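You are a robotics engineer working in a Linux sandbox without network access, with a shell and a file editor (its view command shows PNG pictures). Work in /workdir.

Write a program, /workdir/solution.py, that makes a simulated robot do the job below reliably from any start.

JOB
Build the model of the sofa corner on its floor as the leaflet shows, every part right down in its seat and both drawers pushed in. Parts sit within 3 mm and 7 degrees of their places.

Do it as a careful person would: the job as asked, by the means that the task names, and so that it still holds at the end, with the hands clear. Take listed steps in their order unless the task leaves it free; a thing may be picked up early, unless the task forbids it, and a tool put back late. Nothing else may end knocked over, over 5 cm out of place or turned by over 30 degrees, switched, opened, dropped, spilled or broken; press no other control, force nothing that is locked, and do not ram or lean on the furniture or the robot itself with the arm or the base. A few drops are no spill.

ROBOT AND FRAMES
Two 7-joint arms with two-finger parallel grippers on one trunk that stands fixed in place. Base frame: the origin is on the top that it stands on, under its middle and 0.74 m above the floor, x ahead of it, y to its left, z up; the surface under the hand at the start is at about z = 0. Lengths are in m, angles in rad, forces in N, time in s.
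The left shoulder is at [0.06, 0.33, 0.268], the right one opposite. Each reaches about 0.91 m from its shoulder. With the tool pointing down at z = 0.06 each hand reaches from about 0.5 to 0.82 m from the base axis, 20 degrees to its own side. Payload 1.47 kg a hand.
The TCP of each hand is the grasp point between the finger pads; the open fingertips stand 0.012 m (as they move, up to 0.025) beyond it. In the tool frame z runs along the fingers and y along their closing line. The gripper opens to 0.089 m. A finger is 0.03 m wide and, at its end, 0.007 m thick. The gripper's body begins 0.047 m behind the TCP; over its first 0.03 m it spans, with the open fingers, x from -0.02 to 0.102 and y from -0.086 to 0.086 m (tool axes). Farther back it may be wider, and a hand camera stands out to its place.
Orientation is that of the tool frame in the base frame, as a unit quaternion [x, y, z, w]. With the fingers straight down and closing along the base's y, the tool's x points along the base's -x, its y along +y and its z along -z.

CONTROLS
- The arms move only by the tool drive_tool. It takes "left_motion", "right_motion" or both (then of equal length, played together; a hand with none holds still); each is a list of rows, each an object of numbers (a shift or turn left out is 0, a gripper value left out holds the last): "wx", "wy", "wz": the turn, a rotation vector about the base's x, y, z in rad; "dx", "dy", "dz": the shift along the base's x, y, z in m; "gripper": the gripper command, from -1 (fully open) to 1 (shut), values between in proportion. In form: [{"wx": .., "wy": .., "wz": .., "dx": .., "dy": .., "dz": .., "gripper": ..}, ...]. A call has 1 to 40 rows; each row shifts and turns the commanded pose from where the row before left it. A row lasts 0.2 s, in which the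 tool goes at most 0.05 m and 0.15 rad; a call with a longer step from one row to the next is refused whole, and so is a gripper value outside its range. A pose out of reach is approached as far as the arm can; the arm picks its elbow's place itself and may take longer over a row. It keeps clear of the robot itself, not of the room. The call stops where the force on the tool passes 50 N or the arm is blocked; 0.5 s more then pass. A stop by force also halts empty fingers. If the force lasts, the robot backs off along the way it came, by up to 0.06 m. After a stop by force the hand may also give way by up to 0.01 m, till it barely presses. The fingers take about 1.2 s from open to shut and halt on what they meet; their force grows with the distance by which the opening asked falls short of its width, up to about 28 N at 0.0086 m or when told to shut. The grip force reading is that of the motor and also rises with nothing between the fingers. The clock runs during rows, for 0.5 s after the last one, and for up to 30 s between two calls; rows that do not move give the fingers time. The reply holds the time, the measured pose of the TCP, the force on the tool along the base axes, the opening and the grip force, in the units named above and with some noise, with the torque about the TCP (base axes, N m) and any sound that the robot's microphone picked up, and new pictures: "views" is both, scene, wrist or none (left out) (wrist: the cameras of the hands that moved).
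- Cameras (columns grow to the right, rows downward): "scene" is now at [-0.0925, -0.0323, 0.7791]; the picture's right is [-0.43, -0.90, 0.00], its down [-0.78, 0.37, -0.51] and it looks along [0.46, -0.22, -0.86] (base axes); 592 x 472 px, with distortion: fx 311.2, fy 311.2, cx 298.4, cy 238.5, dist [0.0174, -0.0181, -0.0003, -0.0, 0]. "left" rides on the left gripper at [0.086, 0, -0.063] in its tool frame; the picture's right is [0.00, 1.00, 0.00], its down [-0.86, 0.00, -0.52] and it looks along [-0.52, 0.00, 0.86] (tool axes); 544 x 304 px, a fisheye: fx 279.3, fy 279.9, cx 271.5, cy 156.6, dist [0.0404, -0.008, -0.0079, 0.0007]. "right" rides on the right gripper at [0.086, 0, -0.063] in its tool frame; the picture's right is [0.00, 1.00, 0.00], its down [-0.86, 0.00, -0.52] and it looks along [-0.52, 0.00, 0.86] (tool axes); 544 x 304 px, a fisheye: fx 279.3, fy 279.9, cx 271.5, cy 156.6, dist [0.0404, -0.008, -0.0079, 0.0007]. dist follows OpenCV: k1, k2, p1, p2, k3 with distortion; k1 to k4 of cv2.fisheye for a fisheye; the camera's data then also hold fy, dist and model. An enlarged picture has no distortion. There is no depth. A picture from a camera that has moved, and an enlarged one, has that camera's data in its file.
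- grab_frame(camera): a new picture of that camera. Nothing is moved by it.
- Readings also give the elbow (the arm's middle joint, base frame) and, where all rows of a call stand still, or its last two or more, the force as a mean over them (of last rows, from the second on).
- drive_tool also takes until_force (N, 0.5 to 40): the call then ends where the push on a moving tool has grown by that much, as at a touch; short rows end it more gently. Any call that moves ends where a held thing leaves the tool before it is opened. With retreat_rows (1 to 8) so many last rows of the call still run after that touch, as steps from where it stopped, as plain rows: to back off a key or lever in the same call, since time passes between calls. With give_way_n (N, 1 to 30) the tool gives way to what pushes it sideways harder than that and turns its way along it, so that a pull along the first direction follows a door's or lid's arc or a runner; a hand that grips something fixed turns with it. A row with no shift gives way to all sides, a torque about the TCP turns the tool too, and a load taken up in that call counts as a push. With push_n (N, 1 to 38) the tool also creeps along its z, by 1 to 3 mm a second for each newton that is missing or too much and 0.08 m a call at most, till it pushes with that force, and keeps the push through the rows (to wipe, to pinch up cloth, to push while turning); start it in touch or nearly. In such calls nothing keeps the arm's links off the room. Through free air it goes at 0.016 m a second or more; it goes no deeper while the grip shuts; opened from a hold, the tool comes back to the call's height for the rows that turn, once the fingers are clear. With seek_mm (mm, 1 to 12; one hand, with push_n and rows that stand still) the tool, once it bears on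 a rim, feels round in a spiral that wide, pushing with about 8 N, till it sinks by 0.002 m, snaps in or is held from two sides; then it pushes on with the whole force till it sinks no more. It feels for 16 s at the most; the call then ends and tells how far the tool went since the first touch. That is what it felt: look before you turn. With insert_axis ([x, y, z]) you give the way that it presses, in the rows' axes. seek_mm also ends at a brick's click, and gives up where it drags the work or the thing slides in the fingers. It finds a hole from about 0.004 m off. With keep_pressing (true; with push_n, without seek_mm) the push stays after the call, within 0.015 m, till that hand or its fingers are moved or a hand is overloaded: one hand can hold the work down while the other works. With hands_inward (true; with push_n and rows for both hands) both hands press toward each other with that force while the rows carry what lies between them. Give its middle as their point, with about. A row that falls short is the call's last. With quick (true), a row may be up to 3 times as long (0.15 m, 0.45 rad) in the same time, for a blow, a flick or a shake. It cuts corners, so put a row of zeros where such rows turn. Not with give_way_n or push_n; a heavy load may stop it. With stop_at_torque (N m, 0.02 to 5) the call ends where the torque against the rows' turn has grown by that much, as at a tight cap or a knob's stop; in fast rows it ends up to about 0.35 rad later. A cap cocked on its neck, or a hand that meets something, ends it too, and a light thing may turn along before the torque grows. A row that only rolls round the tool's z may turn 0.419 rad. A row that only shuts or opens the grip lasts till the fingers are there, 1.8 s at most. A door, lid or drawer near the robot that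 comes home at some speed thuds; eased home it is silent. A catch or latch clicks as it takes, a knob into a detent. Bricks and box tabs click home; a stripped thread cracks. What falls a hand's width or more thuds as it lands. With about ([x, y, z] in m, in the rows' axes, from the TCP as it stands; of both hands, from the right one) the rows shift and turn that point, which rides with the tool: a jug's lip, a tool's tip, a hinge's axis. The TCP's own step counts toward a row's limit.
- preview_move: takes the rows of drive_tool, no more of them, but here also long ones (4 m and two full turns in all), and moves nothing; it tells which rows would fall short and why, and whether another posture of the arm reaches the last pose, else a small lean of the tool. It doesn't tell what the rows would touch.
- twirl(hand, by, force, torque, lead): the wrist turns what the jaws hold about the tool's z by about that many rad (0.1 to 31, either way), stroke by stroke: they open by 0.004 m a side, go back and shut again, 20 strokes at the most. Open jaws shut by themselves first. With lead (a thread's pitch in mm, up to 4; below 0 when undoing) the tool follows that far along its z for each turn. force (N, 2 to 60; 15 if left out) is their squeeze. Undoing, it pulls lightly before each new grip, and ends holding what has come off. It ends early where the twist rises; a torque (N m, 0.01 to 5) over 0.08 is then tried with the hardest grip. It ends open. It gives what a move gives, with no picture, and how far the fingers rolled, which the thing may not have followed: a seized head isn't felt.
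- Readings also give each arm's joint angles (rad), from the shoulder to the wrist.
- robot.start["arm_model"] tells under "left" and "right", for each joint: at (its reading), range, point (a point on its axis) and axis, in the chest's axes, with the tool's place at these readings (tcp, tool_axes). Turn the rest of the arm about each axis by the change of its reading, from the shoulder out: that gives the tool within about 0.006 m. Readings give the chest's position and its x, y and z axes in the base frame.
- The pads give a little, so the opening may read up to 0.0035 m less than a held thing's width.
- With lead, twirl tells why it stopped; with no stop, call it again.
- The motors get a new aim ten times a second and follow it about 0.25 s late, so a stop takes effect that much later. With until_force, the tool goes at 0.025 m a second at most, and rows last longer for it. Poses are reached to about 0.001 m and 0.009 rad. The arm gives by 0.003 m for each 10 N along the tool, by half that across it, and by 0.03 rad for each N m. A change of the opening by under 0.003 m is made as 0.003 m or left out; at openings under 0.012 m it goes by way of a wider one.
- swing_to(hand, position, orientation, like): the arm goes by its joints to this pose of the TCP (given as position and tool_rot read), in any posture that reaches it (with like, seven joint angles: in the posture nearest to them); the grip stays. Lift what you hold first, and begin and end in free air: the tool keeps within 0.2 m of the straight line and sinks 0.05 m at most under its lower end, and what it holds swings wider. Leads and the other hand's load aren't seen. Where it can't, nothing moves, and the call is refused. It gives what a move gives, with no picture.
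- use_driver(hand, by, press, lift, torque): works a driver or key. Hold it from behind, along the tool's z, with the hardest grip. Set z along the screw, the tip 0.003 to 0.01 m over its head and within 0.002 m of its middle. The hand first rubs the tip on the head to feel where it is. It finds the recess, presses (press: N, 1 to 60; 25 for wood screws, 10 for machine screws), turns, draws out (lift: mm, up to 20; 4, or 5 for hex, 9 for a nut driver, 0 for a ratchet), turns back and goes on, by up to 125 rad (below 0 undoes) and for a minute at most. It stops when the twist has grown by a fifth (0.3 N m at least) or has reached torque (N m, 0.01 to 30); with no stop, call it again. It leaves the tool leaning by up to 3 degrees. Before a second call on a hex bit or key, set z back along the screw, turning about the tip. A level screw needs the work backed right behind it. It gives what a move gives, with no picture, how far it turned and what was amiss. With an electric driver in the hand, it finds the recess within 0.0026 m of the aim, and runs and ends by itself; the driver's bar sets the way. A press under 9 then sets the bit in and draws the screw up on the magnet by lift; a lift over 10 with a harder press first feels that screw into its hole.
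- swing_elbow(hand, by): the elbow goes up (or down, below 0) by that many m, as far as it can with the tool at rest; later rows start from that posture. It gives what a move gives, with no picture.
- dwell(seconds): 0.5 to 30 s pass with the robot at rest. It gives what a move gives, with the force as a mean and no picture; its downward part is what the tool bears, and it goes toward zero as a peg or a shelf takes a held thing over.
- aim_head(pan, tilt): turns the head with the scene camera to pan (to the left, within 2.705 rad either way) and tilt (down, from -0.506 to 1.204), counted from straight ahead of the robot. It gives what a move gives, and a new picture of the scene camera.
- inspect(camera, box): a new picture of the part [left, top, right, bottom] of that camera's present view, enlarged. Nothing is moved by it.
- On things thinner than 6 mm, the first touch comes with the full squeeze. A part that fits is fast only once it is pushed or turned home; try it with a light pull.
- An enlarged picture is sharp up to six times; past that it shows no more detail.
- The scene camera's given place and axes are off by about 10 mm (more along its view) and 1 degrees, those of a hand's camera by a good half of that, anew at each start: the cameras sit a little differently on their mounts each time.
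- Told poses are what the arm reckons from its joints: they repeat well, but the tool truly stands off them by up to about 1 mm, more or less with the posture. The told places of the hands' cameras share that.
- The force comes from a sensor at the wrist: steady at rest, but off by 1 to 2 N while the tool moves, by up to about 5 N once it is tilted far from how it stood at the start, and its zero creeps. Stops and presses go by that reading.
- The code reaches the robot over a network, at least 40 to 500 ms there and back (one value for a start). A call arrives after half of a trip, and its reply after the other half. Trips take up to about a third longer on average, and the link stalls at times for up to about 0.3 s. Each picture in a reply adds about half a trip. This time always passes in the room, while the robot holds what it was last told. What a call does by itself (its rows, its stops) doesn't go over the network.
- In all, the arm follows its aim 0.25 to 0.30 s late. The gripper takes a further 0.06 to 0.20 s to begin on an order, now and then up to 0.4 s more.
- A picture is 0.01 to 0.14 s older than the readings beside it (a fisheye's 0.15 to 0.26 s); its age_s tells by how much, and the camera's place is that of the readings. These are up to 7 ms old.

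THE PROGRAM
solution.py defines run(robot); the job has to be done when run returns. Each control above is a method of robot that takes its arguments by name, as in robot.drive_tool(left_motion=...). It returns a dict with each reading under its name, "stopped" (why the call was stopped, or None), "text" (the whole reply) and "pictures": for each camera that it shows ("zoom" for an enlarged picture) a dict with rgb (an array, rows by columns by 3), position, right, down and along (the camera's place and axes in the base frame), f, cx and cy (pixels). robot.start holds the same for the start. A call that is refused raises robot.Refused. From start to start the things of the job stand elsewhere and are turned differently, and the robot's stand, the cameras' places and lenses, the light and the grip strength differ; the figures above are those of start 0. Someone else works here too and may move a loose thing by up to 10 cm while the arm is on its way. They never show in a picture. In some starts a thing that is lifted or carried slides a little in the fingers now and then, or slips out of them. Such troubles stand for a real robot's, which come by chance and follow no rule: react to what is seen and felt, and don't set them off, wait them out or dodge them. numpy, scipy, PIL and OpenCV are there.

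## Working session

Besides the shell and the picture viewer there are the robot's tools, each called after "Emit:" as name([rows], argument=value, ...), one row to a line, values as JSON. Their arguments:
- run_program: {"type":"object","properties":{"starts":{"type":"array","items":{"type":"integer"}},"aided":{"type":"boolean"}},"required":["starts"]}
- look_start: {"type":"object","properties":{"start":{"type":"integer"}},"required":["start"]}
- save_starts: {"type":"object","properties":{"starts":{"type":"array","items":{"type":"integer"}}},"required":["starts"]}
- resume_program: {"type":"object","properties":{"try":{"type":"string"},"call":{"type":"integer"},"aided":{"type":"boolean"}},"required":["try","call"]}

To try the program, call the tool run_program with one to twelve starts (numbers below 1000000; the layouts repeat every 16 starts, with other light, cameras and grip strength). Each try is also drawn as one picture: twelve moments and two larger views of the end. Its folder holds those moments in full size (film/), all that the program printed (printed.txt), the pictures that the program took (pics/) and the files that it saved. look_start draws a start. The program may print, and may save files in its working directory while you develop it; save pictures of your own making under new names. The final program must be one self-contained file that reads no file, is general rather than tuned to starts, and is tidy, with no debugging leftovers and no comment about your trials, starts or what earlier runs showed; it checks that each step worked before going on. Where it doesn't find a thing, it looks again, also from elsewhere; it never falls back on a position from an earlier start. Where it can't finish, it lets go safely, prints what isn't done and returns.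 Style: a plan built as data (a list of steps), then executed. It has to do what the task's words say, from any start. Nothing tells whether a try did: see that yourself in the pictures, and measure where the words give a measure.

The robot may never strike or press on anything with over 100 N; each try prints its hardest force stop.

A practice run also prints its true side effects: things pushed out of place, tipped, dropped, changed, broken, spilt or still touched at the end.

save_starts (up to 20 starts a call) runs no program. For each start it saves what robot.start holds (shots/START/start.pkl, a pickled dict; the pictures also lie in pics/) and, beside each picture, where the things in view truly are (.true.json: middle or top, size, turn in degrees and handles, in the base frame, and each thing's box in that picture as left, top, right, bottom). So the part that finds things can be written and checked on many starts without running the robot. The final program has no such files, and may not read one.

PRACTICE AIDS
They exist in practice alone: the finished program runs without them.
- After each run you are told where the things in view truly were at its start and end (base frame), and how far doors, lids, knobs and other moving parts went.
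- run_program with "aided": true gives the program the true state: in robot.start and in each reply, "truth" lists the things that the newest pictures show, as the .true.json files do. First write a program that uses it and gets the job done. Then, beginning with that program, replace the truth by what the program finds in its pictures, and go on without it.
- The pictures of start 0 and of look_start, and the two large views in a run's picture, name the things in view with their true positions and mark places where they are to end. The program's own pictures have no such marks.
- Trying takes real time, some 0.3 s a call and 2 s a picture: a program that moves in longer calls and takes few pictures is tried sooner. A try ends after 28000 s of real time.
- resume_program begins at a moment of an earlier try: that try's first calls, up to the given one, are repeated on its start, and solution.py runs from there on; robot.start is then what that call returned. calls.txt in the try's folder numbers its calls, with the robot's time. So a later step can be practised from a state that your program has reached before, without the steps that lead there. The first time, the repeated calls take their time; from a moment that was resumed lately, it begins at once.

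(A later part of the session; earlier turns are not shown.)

Emit:
run_program(starts=[82,83,84,85,90,106])

```text
start 82: the program ran to its end; ended at 2203 s after 1300 calls; force stops 0; side effects: none; picture: runs/060_start82/film.png
truly, at the start (base frame, m): model sofa leg middle [0.078, 0.147, 0.02], turned 157.0 degrees; model sofa leg middle [0.338, 0.259, 0.02], turned 160.0 degrees; model sofa leg middle [0.388, 0.183, 0.02], turned 52.0 degrees; model sofa leg middle [0.326, 0.184, 0.02], turned -147.0 degrees; model sofa base middle [0.3, 0.032, 0.012], turned -88.0 degrees; model seat pad middle [0.382, -0.023, 0.007], turned -175.0 degrees; model armrest middle [0.153, -0.075, 0.016], turned -153.0 degrees; model seat pad middle [0.549, 0.0, 0.007], turned 9.0 degrees; model armrest middle [0.397, 0.045, 0.016], turned -106.0 degrees; model sofa back middle [0.552, 0.144, 0.025], turned -161.0 degrees; model table trestle middle [0.116, -0.428, 0.025], turned -94.0 degrees; model table trestle middle [0.215, -0.559, 0.025], turned -123.0 degrees; model table top middle [0.11, -0.51, 0.005], turned -135.0 degrees; model lamp stand middle [0.59, -0.668, 0.056], turned 77.0 degrees; model lampshade middle [0.163, -0.623, 0.014], turned -169.0 degrees; model sideboard middle [0.344, -0.514, 0.039], turned -28.0 degrees
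truly, at the end (base frame, m): model sofa leg middle [0.358, -0.286, 0.039], turned 130.0 degrees; model sofa leg middle [0.324, -0.286, 0.039], turned -105.0 degrees; model sofa leg middle [0.323, -0.153, 0.039], turned -177.0 degrees; model sofa base middle [0.341, -0.219, 0.064], turned -90.0 degrees; model seat pad middle [0.333, -0.252, 0.075], turned -90.0 degrees; model armrest middle [0.334, -0.144, 0.084], turned -90.0 degrees; model seat pad middle [0.334, -0.186, 0.075], turned 90.0 degrees; model armrest middle [0.333, -0.295, 0.084], turned -90.0 degrees; model sofa back middle [0.363, -0.219, 0.093], turned -90.0 degrees; model table trestle middle [0.246, -0.252, 0.045], turned -90.0 degrees; model table trestle middle [0.246, -0.188, 0.045], turned -90.0 degrees; model table top middle [0.246, -0.221, 0.067], turned 90.0 degrees; model lamp stand middle [0.362, -0.1, 0.076], turned 152.0 degrees; model lampshade middle [0.362, -0.1, 0.134], turned -122.0 degrees; model sideboard middle [0.366, -0.372, 0.059], turned -90.0 degrees; model drawer middle [0.358, -0.396, 0.076], turned -90.0 degrees
left 5 [0.31 0.11 0.34 0.21 0.15]
right 5 [0.54 0.39 0.24 0.26 0.3 ]
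DROP rear right leg across 26 tilt 31
rear right leg: the leg slipped out of the fingers.
DROP front right leg lift tilt 16
front right leg: the leg slipped out of the fingers.
DROP sofa back lift tilt 17
sofa back: the back slipped out of the fingers.
sofa back: the back is not where it was seen.
left armrest: the armrest is not clearly seen in its seat.
left trestle: the trestle is not clearly seen in its seat.
DROP right trestle across 28 tilt 23
right trestle: the trestle slipped out of the fingers.
right trestle: the trestle may have toppled.
DROP table top across 14 tilt 30
table top: the table top slipped out of the fingers.
DROP lampshade lift tilt 16
lampshade: the lampshade slipped out of the fingers.
1423 s
The model is built.

start 83: the program ran to its end; ended at 3030 s after 1849 calls; force stops 0; side effects: none; picture: runs/060_start83/film.png
truly, at the start (base frame, m): model sofa leg middle [0.446, 0.23, 0.02], turned 29.0 degrees; model sofa leg middle [0.079, 0.167, 0.02], turned 50.0 degrees; model sofa leg middle [0.121, 0.23, 0.02], turned -71.0 degrees; model sofa leg middle [0.449, 0.315, 0.02], turned 83.0 degrees; model sofa base middle [0.294, 0.256, 0.012], turned -96.0 degrees; model seat pad middle [0.388, 0.433, 0.007], turned -112.0 degrees; model armrest middle [0.56, 0.263, 0.016], turned 63.0 degrees; model seat pad middle [0.382, 0.192, 0.007], turned 87.0 degrees; model armrest middle [0.548, 0.323, 0.016], turned -32.0 degrees; model sofa back middle [0.478, 0.116, 0.025], turned 94.0 degrees; model table trestle middle [0.16, -0.243, 0.025], turned -129.0 degrees; model table trestle middle [0.287, -0.282, 0.025], turned -109.0 degrees; model table top middle [0.069, -0.143, 0.005], turned -85.0 degrees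; model lamp stand middle [0.281, -0.48, 0.056], turned -138.0 degrees; model lampshade middle [0.196, -0.323, 0.014], turned -139.0 degrees; model sideboard middle [0.586, -0.373, 0.039], turned -85.0 degrees
truly, at the end (base frame, m): model sofa leg middle [0.324, 0.046, 0.039], turned 29.0 degrees; model sofa leg middle [0.358, -0.085, 0.039], turned 6.0 degrees; model sofa leg middle [0.358, 0.046, 0.039], turned -86.0 degrees; model sofa leg middle [0.324, -0.086, 0.039], turned -28.0 degrees; model sofa base middle [0.341, -0.02, 0.064], turned -90.0 degrees; model seat pad middle [0.332, 0.012, 0.075], turned -90.0 degrees; model armrest middle [0.333, -0.095, 0.084], turned 90.0 degrees; model seat pad middle [0.333, -0.053, 0.075], turned 90.0 degrees; model armrest middle [0.333, 0.055, 0.084], turned -90.0 degrees; model sofa back middle [0.363, -0.02, 0.093], turned -90.0 degrees; model table trestle middle [0.247, -0.052, 0.045], turned -90.0 degrees; model table trestle middle [0.246, 0.012, 0.045], turned -90.0 degrees; model table top middle [0.246, -0.02, 0.067], turned -90.0 degrees; model lamp stand middle [0.363, 0.1, 0.076], turned -180.0 degrees; model lampshade middle [0.363, 0.099, 0.134], turned 135.0 degrees; model sideboard middle [0.367, -0.171, 0.059], turned -90.0 degrees
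left 5 [0.24 0.41 0.28 0.45 0.26]
right 6 [0.32 0.2  0.33 0.23 0.25 0.31]
DROP front right leg across 28 tilt 15
front right leg: the leg slipped out of the fingers.
front right leg: the leg has been moved.
DROP sofa base lift tilt 15
sofa base: the base slipped out of the fingers.
On the way with the base: the right arm was stopped: stopped in row 5 (right hand): the held thing left the tool; the commanded pose is now the measured one.
sofa base: the base slipped out of the fingers.
DROP left seat pad lift tilt 14
left seat pad: the pad slipped out of the fingers.
DROP right seat pad across 17 tilt 21
right seat pad: the pad slipped out of the fingers.
DROP sofa back lift tilt 13
sofa back: the back slipped out of the fingers.
DROP right armrest lift tilt 6
right armrest: the armrest slipped out of the fingers.
DROP left trestle lift tilt 22
left trestle: the trestle slipped out of the fingers.
left trestle: the trestle is not clearly seen in its seat.
right trestle: the left hand can't reach the trestle that way.
DROP right trestle across 12 tilt 16
right trestle: the trestle slipped out of the fingers.
right trestle: the trestle is not clearly seen in its seat.
DROP lamp stand lift tilt 19
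lamp stand: the lamp stand slipped out of the fingers.
sideboard: the sideboard has been moved.
DROP left drawer across 24 tilt 20
left drawer: the drawer slipped out of the fingers.
DROP right drawer lift tilt 23
right drawer: the drawer slipped out of the fingers.
2010 s
The model is built.

start 84: the program ran to its end; ended at 7854 s after 4674 calls; force stops 0; side effects: none; picture: runs/060_start84/film.png
truly, at the start (base frame, m): model sofa leg middle [0.425, 0.297, 0.02], turned 161.0 degrees; model sofa leg middle [0.332, 0.465, 0.02], turned -76.0 degrees; model sofa leg middle [0.435, 0.361, 0.02], turned -34.0 degrees; model sofa leg middle [0.161, 0.322, 0.02], turned -122.0 degrees; model sofa base middle [0.317, 0.351, 0.012], turned -103.0 degrees; model seat pad middle [0.206, 0.516, 0.007], turned 77.0 degrees; model armrest middle [0.289, 0.507, 0.016], turned 122.0 degrees; model seat pad middle [0.133, 0.204, 0.007], turned -151.0 degrees; model armrest middle [0.473, 0.118, 0.016], turned 160.0 degrees; model sofa back middle [0.508, 0.452, 0.025], turned 88.0 degrees; model table trestle middle [0.153, -0.095, 0.025], turned -75.0 degrees; model table trestle middle [0.208, -0.25, 0.025], turned -94.0 degrees; model table top middle [0.069, -0.144, 0.005], turned 99.0 degrees; model lamp stand middle [0.234, -0.205, 0.056], turned -166.0 degrees; model lampshade middle [0.361, -0.447, 0.014], turned -4.0 degrees; model sideboard middle [0.477, -0.032, 0.039], turned 89.0 degrees
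truly, at the end (base frame, m): model sofa leg middle [0.358, 0.146, 0.039], turned 132.0 degrees; model sofa leg middle [0.324, 0.014, 0.039], turned 61.0 degrees; model sofa leg middle [0.323, 0.146, 0.039], turned -64.0 degrees; model sofa leg middle [0.357, 0.014, 0.039], turned 178.0 degrees; model sofa base middle [0.341, 0.08, 0.064], turned -90.0 degrees; model seat pad middle [0.333, 0.113, 0.075], turned 90.0 degrees; model armrest middle [0.332, 0.154, 0.084], turned 91.0 degrees; model seat pad middle [0.333, 0.047, 0.075], turned 90.0 degrees; model armrest middle [0.515, 0.036, 0.021], turned 44.0 degrees; model sofa back middle [0.362, 0.08, 0.093], turned -90.0 degrees; model table trestle middle [0.246, 0.048, 0.045], turned -90.0 degrees; model table trestle middle [0.246, 0.112, 0.045], turned -90.0 degrees; model table top middle [0.247, 0.08, 0.067], turned 90.0 degrees; model lamp stand middle [0.362, 0.2, 0.076], turned -121.0 degrees; model lampshade middle [0.361, 0.2, 0.134], turned -3.0 degrees; model sideboard middle [0.366, -0.072, 0.059], turned -90.0 degrees
right 6 [0.55 0.3  0.31 0.15 0.25 0.56]
left 5 [0.23 0.21 0.15 0.18 0.25]
DROP front left leg lift tilt 34
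front left leg: the leg slipped out of the fingers.
DROP front right leg lift tilt 39
front right leg: the leg slipped out of the fingers.
left seat pad: the right hand can't reach the pad that way.
left seat pad: the right hand can't reach the pad that way.
DROP left seat pad across 19 tilt 26
left seat pad: the pad slipped out of the fingers.
right seat pad: the lampshade has been moved.
right seat pad: the lampshade has been moved.
DROP sofa back lift tilt 33
sofa back: the back slipped out of the fingers.
DROP right armrest across 12 tilt 31
right armrest: the armrest slipped out of the fingers.
right armrest: the armrest is not where it was seen.
right armrest: the armrest is not where it was seen.
right armrest: the armrest is not where it was seen.
right armrest: the armrest needs another grasp.
right armrest: the armrest could not be gripped.
right armrest: the armrest is not where it was seen.
right armrest: the armrest is not where it was seen.
right armrest: the armrest is not where it was seen.
GAVE UP right armrest the right armrest could not be put in its seat
DROP left trestle lift tilt 21
left trestle: the trestle slipped out of the fingers.
right trestle: the armrest is not where it was seen.
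right trestle: the armrest is not where it was seen.
right trestle: the armrest is not where it was seen.
right trestle: the armrest is not where it was seen.
right trestle: the armrest is not where it was seen.
right trestle: the armrest is not where it was seen.
right trestle: the trestle is not clearly seen in its seat.
DROP lampshade across 20 tilt 15
lampshade: the lampshade slipped out of the fingers.
lampshade: the lampshade has been moved.
DROP sideboard lift tilt 20
sideboard: the sideboard slipped out of the fingers.
sideboard: the armrest is not where it was seen.
sideboard: the armrest is not where it was seen.
sideboard: the armrest is not where it was seen.
DROP vase lift tilt 27
vase: the vase slipped out of the fingers.
vase: the armrest is not where it was seen.
vase: the armrest is not where it was seen.
vase: the armrest is not where it was seen.
5530 s
The model is built.

start 85: the program ran to its end; ended at 2984 s after 1614 calls; force stops 0; side effects: none; picture: runs/060_start85/film.png
truly, at the start (base frame, m): model sofa leg middle [0.227, 0.218, 0.02], turned -65.0 degrees; model sofa leg middle [0.112, -0.18, 0.02], turned 147.0 degrees; model sofa leg middle [0.046, -0.182, 0.02], turned -52.0 degrees; model sofa leg middle [0.082, 0.027, 0.02], turned 98.0 degrees; model sofa base middle [0.413, 0.233, 0.012], turned 156.0 degrees; model seat pad middle [0.426, -0.187, 0.007], turned 154.0 degrees; model armrest middle [0.122, 0.11, 0.016], turned 60.0 degrees; model seat pad middle [0.248, 0.021, 0.007], turned -133.0 degrees; model armrest middle [0.299, -0.061, 0.016], turned -56.0 degrees; model sofa back middle [0.376, 0.062, 0.025], turned -104.0 degrees; model table trestle middle [0.177, -0.526, 0.025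], turned -68.0 degrees; model table trestle middle [0.177, -0.609, 0.025], turned -79.0 degrees; model table top middle [0.032, -0.531, 0.005], turned -64.0 degrees; model lamp stand middle [0.147, -0.687, 0.056], turned 134.0 degrees; model lampshade middle [0.421, -0.486, 0.014], turned -96.0 degrees; model sideboard middle [0.27, -0.552, 0.039], turned -176.0 degrees
truly, at the end (base frame, m): model sofa leg middle [0.273, -0.336, 0.039], turned -136.0 degrees; model sofa leg middle [0.273, -0.204, 0.039], turned 177.0 degrees; model sofa leg middle [0.308, -0.204, 0.039], turned 8.0 degrees; model sofa leg middle [0.308, -0.336, 0.039], turned 23.0 degrees; model sofa base middle [0.291, -0.27, 0.064], turned -90.0 degrees; model seat pad middle [0.283, -0.303, 0.075], turned 90.0 degrees; model armrest middle [0.283, -0.345, 0.084], turned -90.0 degrees; model seat pad middle [0.283, -0.238, 0.075], turned 90.0 degrees; model armrest middle [0.283, -0.196, 0.084], turned -90.0 degrees; model sofa back middle [0.313, -0.271, 0.093], turned -90.0 degrees; model table trestle middle [0.197, -0.238, 0.045], turned 90.0 degrees; model table trestle middle [0.196, -0.302, 0.045], turned 90.0 degrees; model table top middle [0.197, -0.27, 0.067], turned 90.0 degrees; model lamp stand middle [0.312, -0.149, 0.076], turned 178.0 degrees; model lampshade middle [0.312, -0.149, 0.134], turned -35.0 degrees; model sideboard middle [0.317, -0.422, 0.059], turned -90.0 degrees
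left 5 [0.21 0.38 0.21 0.22 0.33]
right 4 [0.57 0.19 0.21 0.22]
DROP right seat pad lift tilt 25
right seat pad: the pad slipped out of the fingers.
DROP sofa back lift tilt 23
sofa back: the back slipped out of the fingers.
DROP left armrest across 20 tilt 34
left armrest: the armrest slipped out of the fingers.
left armrest: the armrest is not where it was seen.
DROP right armrest across 15 tilt 15
right armrest: the armrest slipped out of the fingers.
right armrest: the armrest has been moved.
DROP left trestle across 14 tilt 39
left trestle: the trestle slipped out of the fingers.
right trestle: the trestle may have toppled.
DROP lamp stand across 26 tilt 35
lamp stand: the lamp stand slipped out of the fingers.
lamp stand: the lamp stand may have toppled.
lamp stand: the lamp stand is not clearly seen in its seat.
DROP left drawer across 23 tilt 39
left drawer: the drawer slipped out of the fingers.
DROP right drawer lift tilt 6
right drawer: the drawer slipped out of the fingers.
1843 s
The model is built.

start 90: the program ran to its end; ended at 4363 s after 1998 calls; force stops 0; side effects: none; picture: runs/060_start90/film.png
truly, at the start (base frame, m): model sofa leg middle [0.151, -0.295, 0.006], turned 125.0 degrees; model sofa leg middle [0.421, 0.041, 0.02], turned 147.0 degrees; model sofa leg middle [0.108, 0.111, 0.02], turned 60.0 degrees; model sofa base middle [0.34, 0.08, 0.012], turned -92.0 degrees; model seat pad middle [0.445, 0.187, 0.007], turned -106.0 degrees; model armrest middle [0.347, 0.23, 0.016], turned 27.0 degrees; model seat pad middle [0.475, -0.251, 0.007], turned -67.0 degrees; model armrest middle [0.171, 0.205, 0.016], turned 137.0 degrees; model sofa back middle [0.479, 0.024, 0.025], turned 80.0 degrees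; model table trestle middle [0.115, -0.404, 0.025], turned -94.0 degrees; model table trestle middle [0.194, -0.55, 0.025], turned -78.0 degrees; model table top middle [0.297, -0.508, 0.005], turned -97.0 degrees; model lamp stand middle [0.409, -0.779, 0.056], turned 57.0 degrees; model lampshade middle [0.141, -0.706, 0.014], turned 153.0 degrees; model sideboard middle [0.1, -0.571, 0.039], turned 70.0 degrees; model drawer middle [0.295, -0.66, 0.01], turned -57.0 degrees
truly, at the end (base frame, m): model sofa leg middle [0.324, -0.286, 0.039], turned 88.0 degrees; model sofa leg middle [0.324, -0.154, 0.039], turned 90.0 degrees; model sofa leg middle [0.358, -0.286, 0.039], turned 118.0 degrees; model sofa leg middle [0.358, -0.154, 0.039], turned 0.0 degrees; model sofa base middle [0.341, -0.221, 0.064], turned -90.0 degrees; model seat pad middle [0.333, -0.188, 0.075], turned -90.0 degrees; model armrest middle [0.334, -0.146, 0.084], turned 90.0 degrees; model seat pad middle [0.333, -0.254, 0.075], turned 90.0 degrees; model armrest middle [0.334, -0.296, 0.084], turned 90.0 degrees; model sofa back middle [0.363, -0.221, 0.093], turned -90.0 degrees; model table trestle middle [0.246, -0.252, 0.045], turned -90.0 degrees; model table trestle middle [0.246, -0.188, 0.045], turned 90.0 degrees; model table top middle [0.246, -0.219, 0.067], turned -90.0 degrees; model lamp stand middle [0.362, -0.1, 0.076], turned 120.0 degrees; model lampshade middle [0.363, -0.1, 0.134], turned -87.0 degrees; model sideboard middle [0.367, -0.372, 0.059], turned -90.0 degrees
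left 5 [0.17 0.24 0.18 0.16 0.16]
right 5 [0.37 0.29 0.16 0.24 0.12]
DROP rear left leg lift tilt 15
rear left leg: the leg slipped out of the fingers.
rear left leg: the left arm was stopped: stopped in row 9 (left hand): the arm was blocked (arm near the other arm); the commanded pose is now the measured one.
front left leg: the leg is not where it was seen.
front left leg: the left arm was stopped: stopped in row 8 (left hand): the arm was blocked (arm near the other arm); the commanded pose is now the measured one.
front left leg: the leg can't be taken as it was seen.
DROP front left leg across 12 tilt 30
front left leg: the leg slipped out of the fingers.
front left leg: the leg may have toppled.
DROP front right leg across 26 tilt 16
front right leg: the leg slipped out of the fingers.
sofa base: the base has been moved.
DROP left seat pad across 27 tilt 22
left seat pad: the pad slipped out of the fingers.
DROP right seat pad lift tilt 26
right seat pad: the pad slipped out of the fingers.
sofa back: the back is not clearly seen in its seat.
left armrest: the armrest is not clearly seen in its seat.
right armrest: the armrest is not clearly seen in its seat.
DROP right trestle lift tilt 33
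right trestle: the trestle slipped out of the fingers.
right trestle: the trestle is not clearly seen in its seat.
DROP table top across 10 tilt 13
table top: the table top slipped out of the fingers.
On the way with the lamp stand: the right arm was stopped: stopped in row 5 (right hand): the held thing left the tool; the commanded pose is now the measured one.
lamp stand: the lamp stand slipped out of the fingers.
DROP sideboard lift tilt 18
sideboard: the sideboard slipped out of the fingers.
On the way with the sideboard: the right arm was stopped: stopped in row 6 (right hand): the held thing left the tool; the commanded pose is now the measured one.
sideboard: the sideboard slipped out of the fingers.
DROP left drawer lift tilt 9
left drawer: the drawer slipped out of the fingers.
DROP right drawer lift tilt 18
right drawer: the drawer slipped out of the fingers.
right drawer: the drawer could not be reached without a touch.
2488 s
The model is built.

start 106: the program ran to its end; ended at 4065 s after 2093 calls; force stops 0; side effects: none; picture: runs/060_start106/film.png
truly, at the start (base frame, m): model sofa leg middle [0.063, -0.155, 0.02], turned 144.0 degrees; model sofa leg middle [0.151, -0.295, 0.006], turned 125.0 degrees; model sofa leg middle [0.421, 0.041, 0.02], turned 147.0 degrees; model sofa leg middle [0.108, 0.111, 0.02], turned 60.0 degrees; model sofa base middle [0.34, 0.08, 0.012], turned -92.0 degrees; model seat pad middle [0.445, 0.187, 0.007], turned -106.0 degrees; model armrest middle [0.347, 0.23, 0.016], turned 27.0 degrees; model seat pad middle [0.475, -0.251, 0.007], turned -67.0 degrees; model armrest middle [0.171, 0.205, 0.016], turned 137.0 degrees; model sofa back middle [0.479, 0.024, 0.025], turned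 80.0 degrees; model table trestle middle [0.115, -0.404, 0.025], turned -94.0 degrees; model table trestle middle [0.194, -0.55, 0.025], turned -78.0 degrees; model table top middle [0.297, -0.508, 0.005], turned -97.0 degrees; model lamp stand middle [0.409, -0.779, 0.056], turned 57.0 degrees; model lampshade middle [0.141, -0.706, 0.014], turned 153.0 degrees; model sideboard middle [0.1, -0.571, 0.039], turned 70.0 degrees
truly, at the end (base frame, m): model sofa leg middle [0.323, -0.287, 0.039], turned -83.0 degrees; model sofa leg middle [0.324, -0.154, 0.039], turned 148.0 degrees; model sofa leg middle [0.358, -0.154, 0.039], turned -1.0 degrees; model sofa base middle [0.34, -0.22, 0.064], turned -90.0 degrees; model seat pad middle [0.332, -0.253, 0.075], turned 90.0 degrees; model armrest middle [0.332, -0.146, 0.084], turned 90.0 degrees; model seat pad middle [0.332, -0.188, 0.075], turned -90.0 degrees; model armrest middle [0.332, -0.296, 0.084], turned 90.0 degrees; model sofa back middle [0.361, -0.221, 0.093], turned -90.0 degrees; model table trestle middle [0.246, -0.188, 0.045], turned 90.0 degrees; model table trestle middle [0.263, -0.51, 0.013], turned -7.0 degrees; model table top middle [0.297, -0.508, 0.005], turned -97.0 degrees; model lamp stand middle [0.362, -0.101, 0.076], turned 132.0 degrees; model lampshade middle [0.363, -0.101, 0.134], turned 154.0 degrees; model sideboard middle [0.366, -0.373, 0.059], turned -90.0 degrees; model drawer middle [0.358, -0.349, 0.076], turned -91.0 degrees
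left 5 [0.29 0.33 0.27 0.26 0.21]
right 5 [0.27 0.19 0.19 0.12 0.14]
front right leg: the leg can't be taken as it was seen.
DROP front right leg across 14 tilt 12
front right leg: the leg slipped out of the fingers.
On the way with the leg: the right arm was stopped: stopped in row 20 (right hand): the held thing left the tool; the commanded pose is now the measured one.
front right leg: the leg slipped out of the fingers.
DROP sofa base across 18 tilt 40
sofa base: the base slipped out of the fingers.
DROP left seat pad across 29 tilt 24
left seat pad: the pad slipped out of the fingers.
DROP left trestle lift tilt 38
left trestle: the trestle slipped out of the fingers.
GAVE UP right trestle no trestle is to be seen
DROP lampshade lift tilt 15
lampshade: the lampshade slipped out of the fingers.
lampshade: the lampshade has shifted in the fingers.
DROP vase lift tilt 11
vase: the vase slipped out of the fingers.
DROP right drawer lift tilt 17
right drawer: the drawer slipped out of the fingers.
On the way with the drawer: the right arm was stopped: stopped in row 8 (right hand): the held thing left the tool; the commanded pose is now the measured one.
right drawer: the drawer slipped out of the fingers.
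2989 s
The model is built.
```

```bash
cd /workdir && grep -n -A60 "DROP armrest" runs/060_start84/log.txt | cut -c1-230 | head -130
```

```text
219:DROP armrest across 12 tilt 31
220-slip 46.80 None [442.59 102.99 169.33]
221-TROUBLE the armrest slipped out of the fingers
222-== right armrest t 1177.60 946
223-found armrest [335.03  38.92  90.35] [-1.  0.  0.] 90.53 ([0.87], 0.6)
224-== right armrest t 1206.20 964
225-review base 0.97/0.44 0.97/0.18 0.99/0.38 0.99/0.43 0.99/0.46 0.99/0.48 [ 0.8  -0.67  0.07]
226-review pad 0.96/0.78 0.67/0.81 1.00/0.38 0.91/1.00 0.67/0.75 0.99/0.40 [ 0.72  0.17 -0.71]
227-review armrest 0.93/1.00 0.77/0.68 0.97/0.71 0.94/0.74 0.73/0.67 1.00/0.21 [ 0.65 -1.19 -0.56]
228-review leg 0.00/0.00 0.00/0.00 0.00/0.00 0.00/0.00 0.00/0.00 0.00/0.00 [0. 0. 0.]
229-review leg 0.00/0.00 0.00/0.00 0.00/0.00 0.00/0.00 0.00/0.00 0.00/0.00 [0. 0. 0.]
230-review leg 0.00/0.00 0.00/0.00 0.00/0.00 0.00/0.00 0.00/0.00 0.00/0.00 [0. 0. 0.]
231-review leg 0.00/0.00 0.00/0.00 0.00/0.00 0.00/0.00 0.00/0.00 0.00/0.00 [0. 0. 0.]
232-review pad 0.82/0.50 0.82/0.83 1.00/0.14 0.98/0.81 0.56/0.80 0.92/0.30 [ 0.44 -0.99  0.58]
233-review back 0.93/0.71 0.83/0.88 0.99/1.00 0.97/0.63 0.88/0.70 0.97/0.83 [ 0.78 -0.26  0.05]
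234-== right armrest t 1277.30 990
235-doubt armrest 0.00 0.00 True
236-set down L armrest from [335.  39.  90.] w32 t-60/30 m9/9 h[-11, -4, 16] so14 to [536.1 300.   20.4] [0. 1. 0.]
237-look armrest [-1.29  4.95  0.  ] -2.26 0.18 0.74
238-TROUBLE the armrest is not where it was seen
239-== right armrest t 1338.10 1044
240-at seat armrest [-0.13 -0.33 -0.45 -7.15  5.65 14.16] 0.38 1.00
241-caught [ -0.47  -0.26   2.11 248.21 -36.92  -0.04] 0.51
242-found armrest [331.26 133.16 100.13] [0.33 0.06 0.94] 93.56 ([0.79, 0.31], 0.61)
243-== right armrest t 1370.90 1070
244-review base 0.95/0.50 0.94/0.18 0.98/0.45 0.99/0.43 0.99/0.46 0.99/0.48 [ 0.8  -0.67  0.07]
245-review pad 0.95/0.61 0.54/0.54 0.99/0.21 0.98/0.74 0.11/0.51 1.00/0.26 [ 0.7   0.17 -0.73]
246-review armrest 0.93/1.00 0.85/0.50 0.97/0.71 0.96/0.67 0.74/0.25 0.00/0.00 [ 0.63 -1.19 -0.53]
247-review leg 0.00/0.00 0.00/0.00 0.00/0.00 0.00/0.00 0.00/0.00 0.00/0.00 [0. 0. 0.]
248-review leg 0.00/0.00 0.00/0.00 0.00/0.00 0.00/0.00 0.00/0.00 0.00/0.00 [0. 0. 0.]
249-review leg 0.00/0.00 0.00/0.00 0.00/0.00 0.00/0.00 0.00/0.00 0.00/0.00 [0. 0. 0.]
250-review leg 0.00/0.00 0.00/0.00 0.00/0.00 0.00/0.00 0.00/0.00 0.00/0.00 [0. 0. 0.]
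251-review pad 0.88/0.81 0.69/1.00 0.96/0.41 0.98/1.00 0.59/1.00 0.99/0.47 [ 1.12 -0.96 -0.79]
252-review back 0.94/0.70 0.82/0.91 0.99/1.00 0.97/0.59 0.89/0.70 0.97/0.83 [ 0.79 -0.27  0.05]
253-== right armrest t 1450.40 1098
254-doubt armrest 0.08 0.35 True
255-seat R armrest from [331. 133. 100.] w17 t20/-0 m9/9 h[0, 4, 19] so56 to [331.75   5.67  68.  ] [0. 0. 1.]
256-look armrest [-5.2  -3.38  0.  ] -3.25 0.55 0.94
257-TROUBLE the armrest is not where it was seen
258-== right armrest t 1498.10 1114
259-found armrest [330.19  84.99 102.3 ] [-0. -1. -0.] -88.74 ([0.52, 0.43, 0.9, 0.62, 0.0], 0.53)
260-== right armrest t 1694.50 1329
261-review base 0.98/0.36 0.95/0.47 1.00/0.44 0.99/0.47 0.99/0.49 0.99/0.39 [ 0.84 -0.62  0.24]
262-review pad 1.00/0.34 0.97/0.56 0.99/0.34 0.95/0.45 0.99/0.18 0.85/0.78 [ 0.85  0.01 -0.21]
263-review armrest 1.00/0.53 0.95/1.00 1.00/0.47 0.75/0.68 1.00/0.30 0.92/0.54 [ 0.67 -1.18 -0.62]
264-review leg 0.00/0.00 0.00/0.00 0.00/0.00 0.00/0.00 0.00/0.00 0.00/0.00 [0. 0. 0.]
265-review leg 0.00/0.00 0.00/0.00 0.00/0.00 0.00/0.00 0.00/0.00 0.00/0.00 [0. 0. 0.]
266-review leg 0.00/0.00 0.00/0.00 0.00/0.00 0.00/0.00 0.00/0.00 0.00/0.00 [0. 0. 0.]
267-review leg 0.00/0.00 0.00/0.00 0.00/0.00 0.00/0.00 0.00/0.00 0.00/0.00 [0. 0. 0.]
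268-review pad 0.99/0.29 0.87/0.57 0.99/0.48 0.83/1.00 0.99/0.47 0.95/0.76 [ 1.07 -1.1  -0.28]
269-review back 0.99/0.97 0.96/0.72 0.95/1.00 0.95/0.67 0.98/0.80 0.97/0.69 [ 0.76 -0.38  0.24]
270-== right armrest t 1776.10 1359
271-doubt armrest 0.20 -0.76 True
272-set down L armrest from [330.  85. 102.] w17 t-0/0 m9/9 h[0, 13, 16] so14 to [430.  376.1  20.4] [ 0. -1.  0.]
273-look armrest [-6.39 -9.43  0.  ] -6.44 0.33 0.89
274-TROUBLE the armrest is not where it was seen
275-== right armrest t 1832.30 1404
276-found armrest [329.26 127.07 107.86] [-0.42 -0.89  0.19] -76.06 ([0.27, 0.83], 0.63)
277-== right armrest t 1862.60 1441
278-review base 0.95/0.50 0.92/0.18 0.99/0.43 0.99/0.43 0.99/0.46 0.99/0.48 [ 0.81 -0.67  0.11]
279-review pad 0.93/0.56 0.59/0.55 0.99/0.14 0.95/0.77 0.09/0.57 1.00/0.26 [ 0.66  0.19 -0.61]
```

```bash
cd /workdir && grep -n -A60 "DROP trestle" runs/060_start106/log.txt | cut -c1-230 | head -100
```

```text
219:DROP trestle lift tilt 38
220-slip 41.60 None [ 199.73 -533.21  125.57]
221-TROUBLE the trestle slipped out of the fingers
222-== left trestle t 1754.20 1213
223-neighbour sideboard 0.93 1.00
224-== left trestle t 2014.40 1521
225-set down R trestle from [ 115. -404.   25.] w12 t-30/-30 m9/9 h[0, -28, 30] so14 to [430.  60.   0.] [0. 0. 1.]
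226-faint trestle [ 115. -404.   25.] [0.19]
227-look trestle [ 0.17 -0.34  0.  ] 0.07 0.89 1.00
228-grip 12.00 12.00 [-1.16 -0.23 -0.1   1.55 -1.5  -2.33] 0.10 0.85 0.53
229-held trestle [ 0.03 -0.01  0.1   0.03  0.38  0.58] 0.73 [ 0.15 -0.55] 0.74 [ 0.28 -7.77] 0.80
230-set down [-0.38  0.01 -0.4   5.59  0.89 -1.98]
231-== left trestle t 2076.10 1550
232-seat L trestle from [430.  60.  25.] w48 t0/0 m9/5 h[0, 0, 17] so22 to [ 245.88 -188.35   20.  ] [0. 0. 1.]
233-look trestle [-0.6  -0.94  0.  ] -0.24 0.95 1.00
234-grip 48.00 48.00 [ 0.16  0.01  0.06  0.31 -6.54  1.49] 0.01 0.86 0.85
235-held trestle [-0.02 -0.08 -0.01  0.36  0.44  0.74] 0.87 [-0.01  0.42] 0.87 [0.02 0.6 ] 0.88
236-floor [-0.3  -0.13 -0.08 -0.01 -0.71  0.81] [0.29 0.14 0.33] 0.93 0.16
237-insert True short 7.80 off [0.12 0.18 7.8  3.99 2.15 1.01] [-0.7 -0.2 -1.1]
238-held trestle [ 0.   -0.04  0.03 -0.13 -0.43  0.84] 0.88
239-floor [-0.36 -0.15 -0.13  0.03 -0.9   0.64] [0.29 0.14 0.33] 0.93 0.15
240-insert False short 0.14 off [ 0.58  0.08  0.14 -1.04 -3.33  3.18] [0.4 2.1 1.9]
241-floor [-0.26 -0.15 -0.23  0.1  -0.71  1.21] [0.24 0.12 0.34] 0.83 0.21
242-after [-0.18  0.18 -0.63  3.31  3.4   2.8 ] 0.80 0.84
243-== right trestle t 2123.00 1568
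244-at seat trestle [ 0.38  0.12 -1.74 28.53 -0.1  -2.39] 0.51 0.83
245-caught [ -1.3    2.66  -0.12 166.39 124.08 -11.62] 0.51
246-== right trestle t 2360.70 1836
247-GAVEUP right trestle no trestle is to be seen
248-== lamp stand t 2576.20 2060
249-seat R lamp stand from [ 408. -779.   56.] w12 t-0/-0 m9/9 h[0, 0, 82] so22 to [ 361.99 -100.49   20.  ] [0. 0. 1.]
250-look lamp stand [ 0.45 -0.03  0.  ] -0.00 0.88 1.00
251-grip 12.00 11.80 [ 0.26  0.06 -0.04 -1.23  0.36 -0.02] 0.10 0.94 0.80
252-held lamp stand [-0.02 -0.04 -0.06  0.23  1.1  -0.04] 0.93
253-floor [ 0.07  0.03 -0.05  0.03 -0.2   0.35] [0.17 0.18 0.41] 0.83 0.33
254-insert False short 0.12 off [ 0.23  0.28  0.12 -6.19 -2.83  1.43] [-2.1  2.1  5.1]
255-floor [-0.14 -0.29  0.18 -0.18 -0.28  0.61] [0.17 0.18 0.4 ] 0.87 0.36
256-after [ 0.89  0.17  0.14  3.04 -0.64 -0.  ] 0.79 0.75
257-== lampshade t 2642.10 2086
258-seat R lampshade from [ 140. -707.   13.] w36 t-0/-0 m9/9 h[0, 0, 5] so24 to [ 361.99 -100.49  120.  ] [0. 0. 1.]
259-look lampshade [0.16 0.34 0.  ] -0.00 0.94 1.00
260-grip 34.80 35.50 [-0.15  0.05 -0.05 -0.27  2.88 -1.19] 0.11 0.95 0.72
261-DROP lampshade lift tilt 15
262-slip 66.00 None [ 138.38 -702.18   97.18]
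263-TROUBLE the lampshade slipped out of the fingers
264-== lampshade t 2667.90 2096
265-found lampshade [  57.89 -626.57   17.54] [ 0.    1.   -0.03] 64.71 ([0.2, 0.69, 0.88], 0.88)
266-== lampshade t 2902.90 2318
267-doubt lampshade 0.70 0.32 True
268-set down R lampshade from [  58. -627.   18.] w27 t-2/-2 m9/9 h[-6, 4, 14] so14 to [383.49 150.    17.99] [ 1.   -0.   -0.03]
269-look lampshade [-0.44  0.15  0.  ] 0.04 0.97 1.00
270-grip 26.80 27.00 [-0.12  0.06  0.22 -0.61  0.27  1.4 ] 0.11 0.98 0.45
271-held lampshade [-0.09  0.05  0.09 -0.66  0.22  1.82] 0.82 [ 0.21 -0.05] 0.83 [   1.16 -138.96] 0.85
272-set down [ 0.14 -0.01 -0.41 -1.85 -1.89 -0.35]
273-== lampshade t 3034.20 2379
274-seat R lampshade from [370. 150.  18.] w36 t32/-60 m9/9 h[0, -5, 6] so24 to [ 361.99 -100.49  120.  ] [0. 0. 1.]
275-look lampshade [ 1.5  -7.02  0.  ] 0.04 0.72 1.00
276-grip 33.20 35.50 [ 0.03  0.09 -0.2   0.03 -3.78  2.37] 0.11 0.58 0.65
277-held lampshade [-0.02 -0.01  0.1   0.05  0.56  0.1 ] 0.71 [0.12 0.3 ] 0.69 [  0.03 -41.88] 0.70
278-floor [ 0.51 -0.   -0.15 -0.12 -0.16 -0.34] [0.9 1.5 0.6] 0.67 0.02
279-carrier [-0.42 -0.36 -0.11  0.07 -0.09 -0.  ] [1.18 0.44 0.31] 0.81 0.47
```

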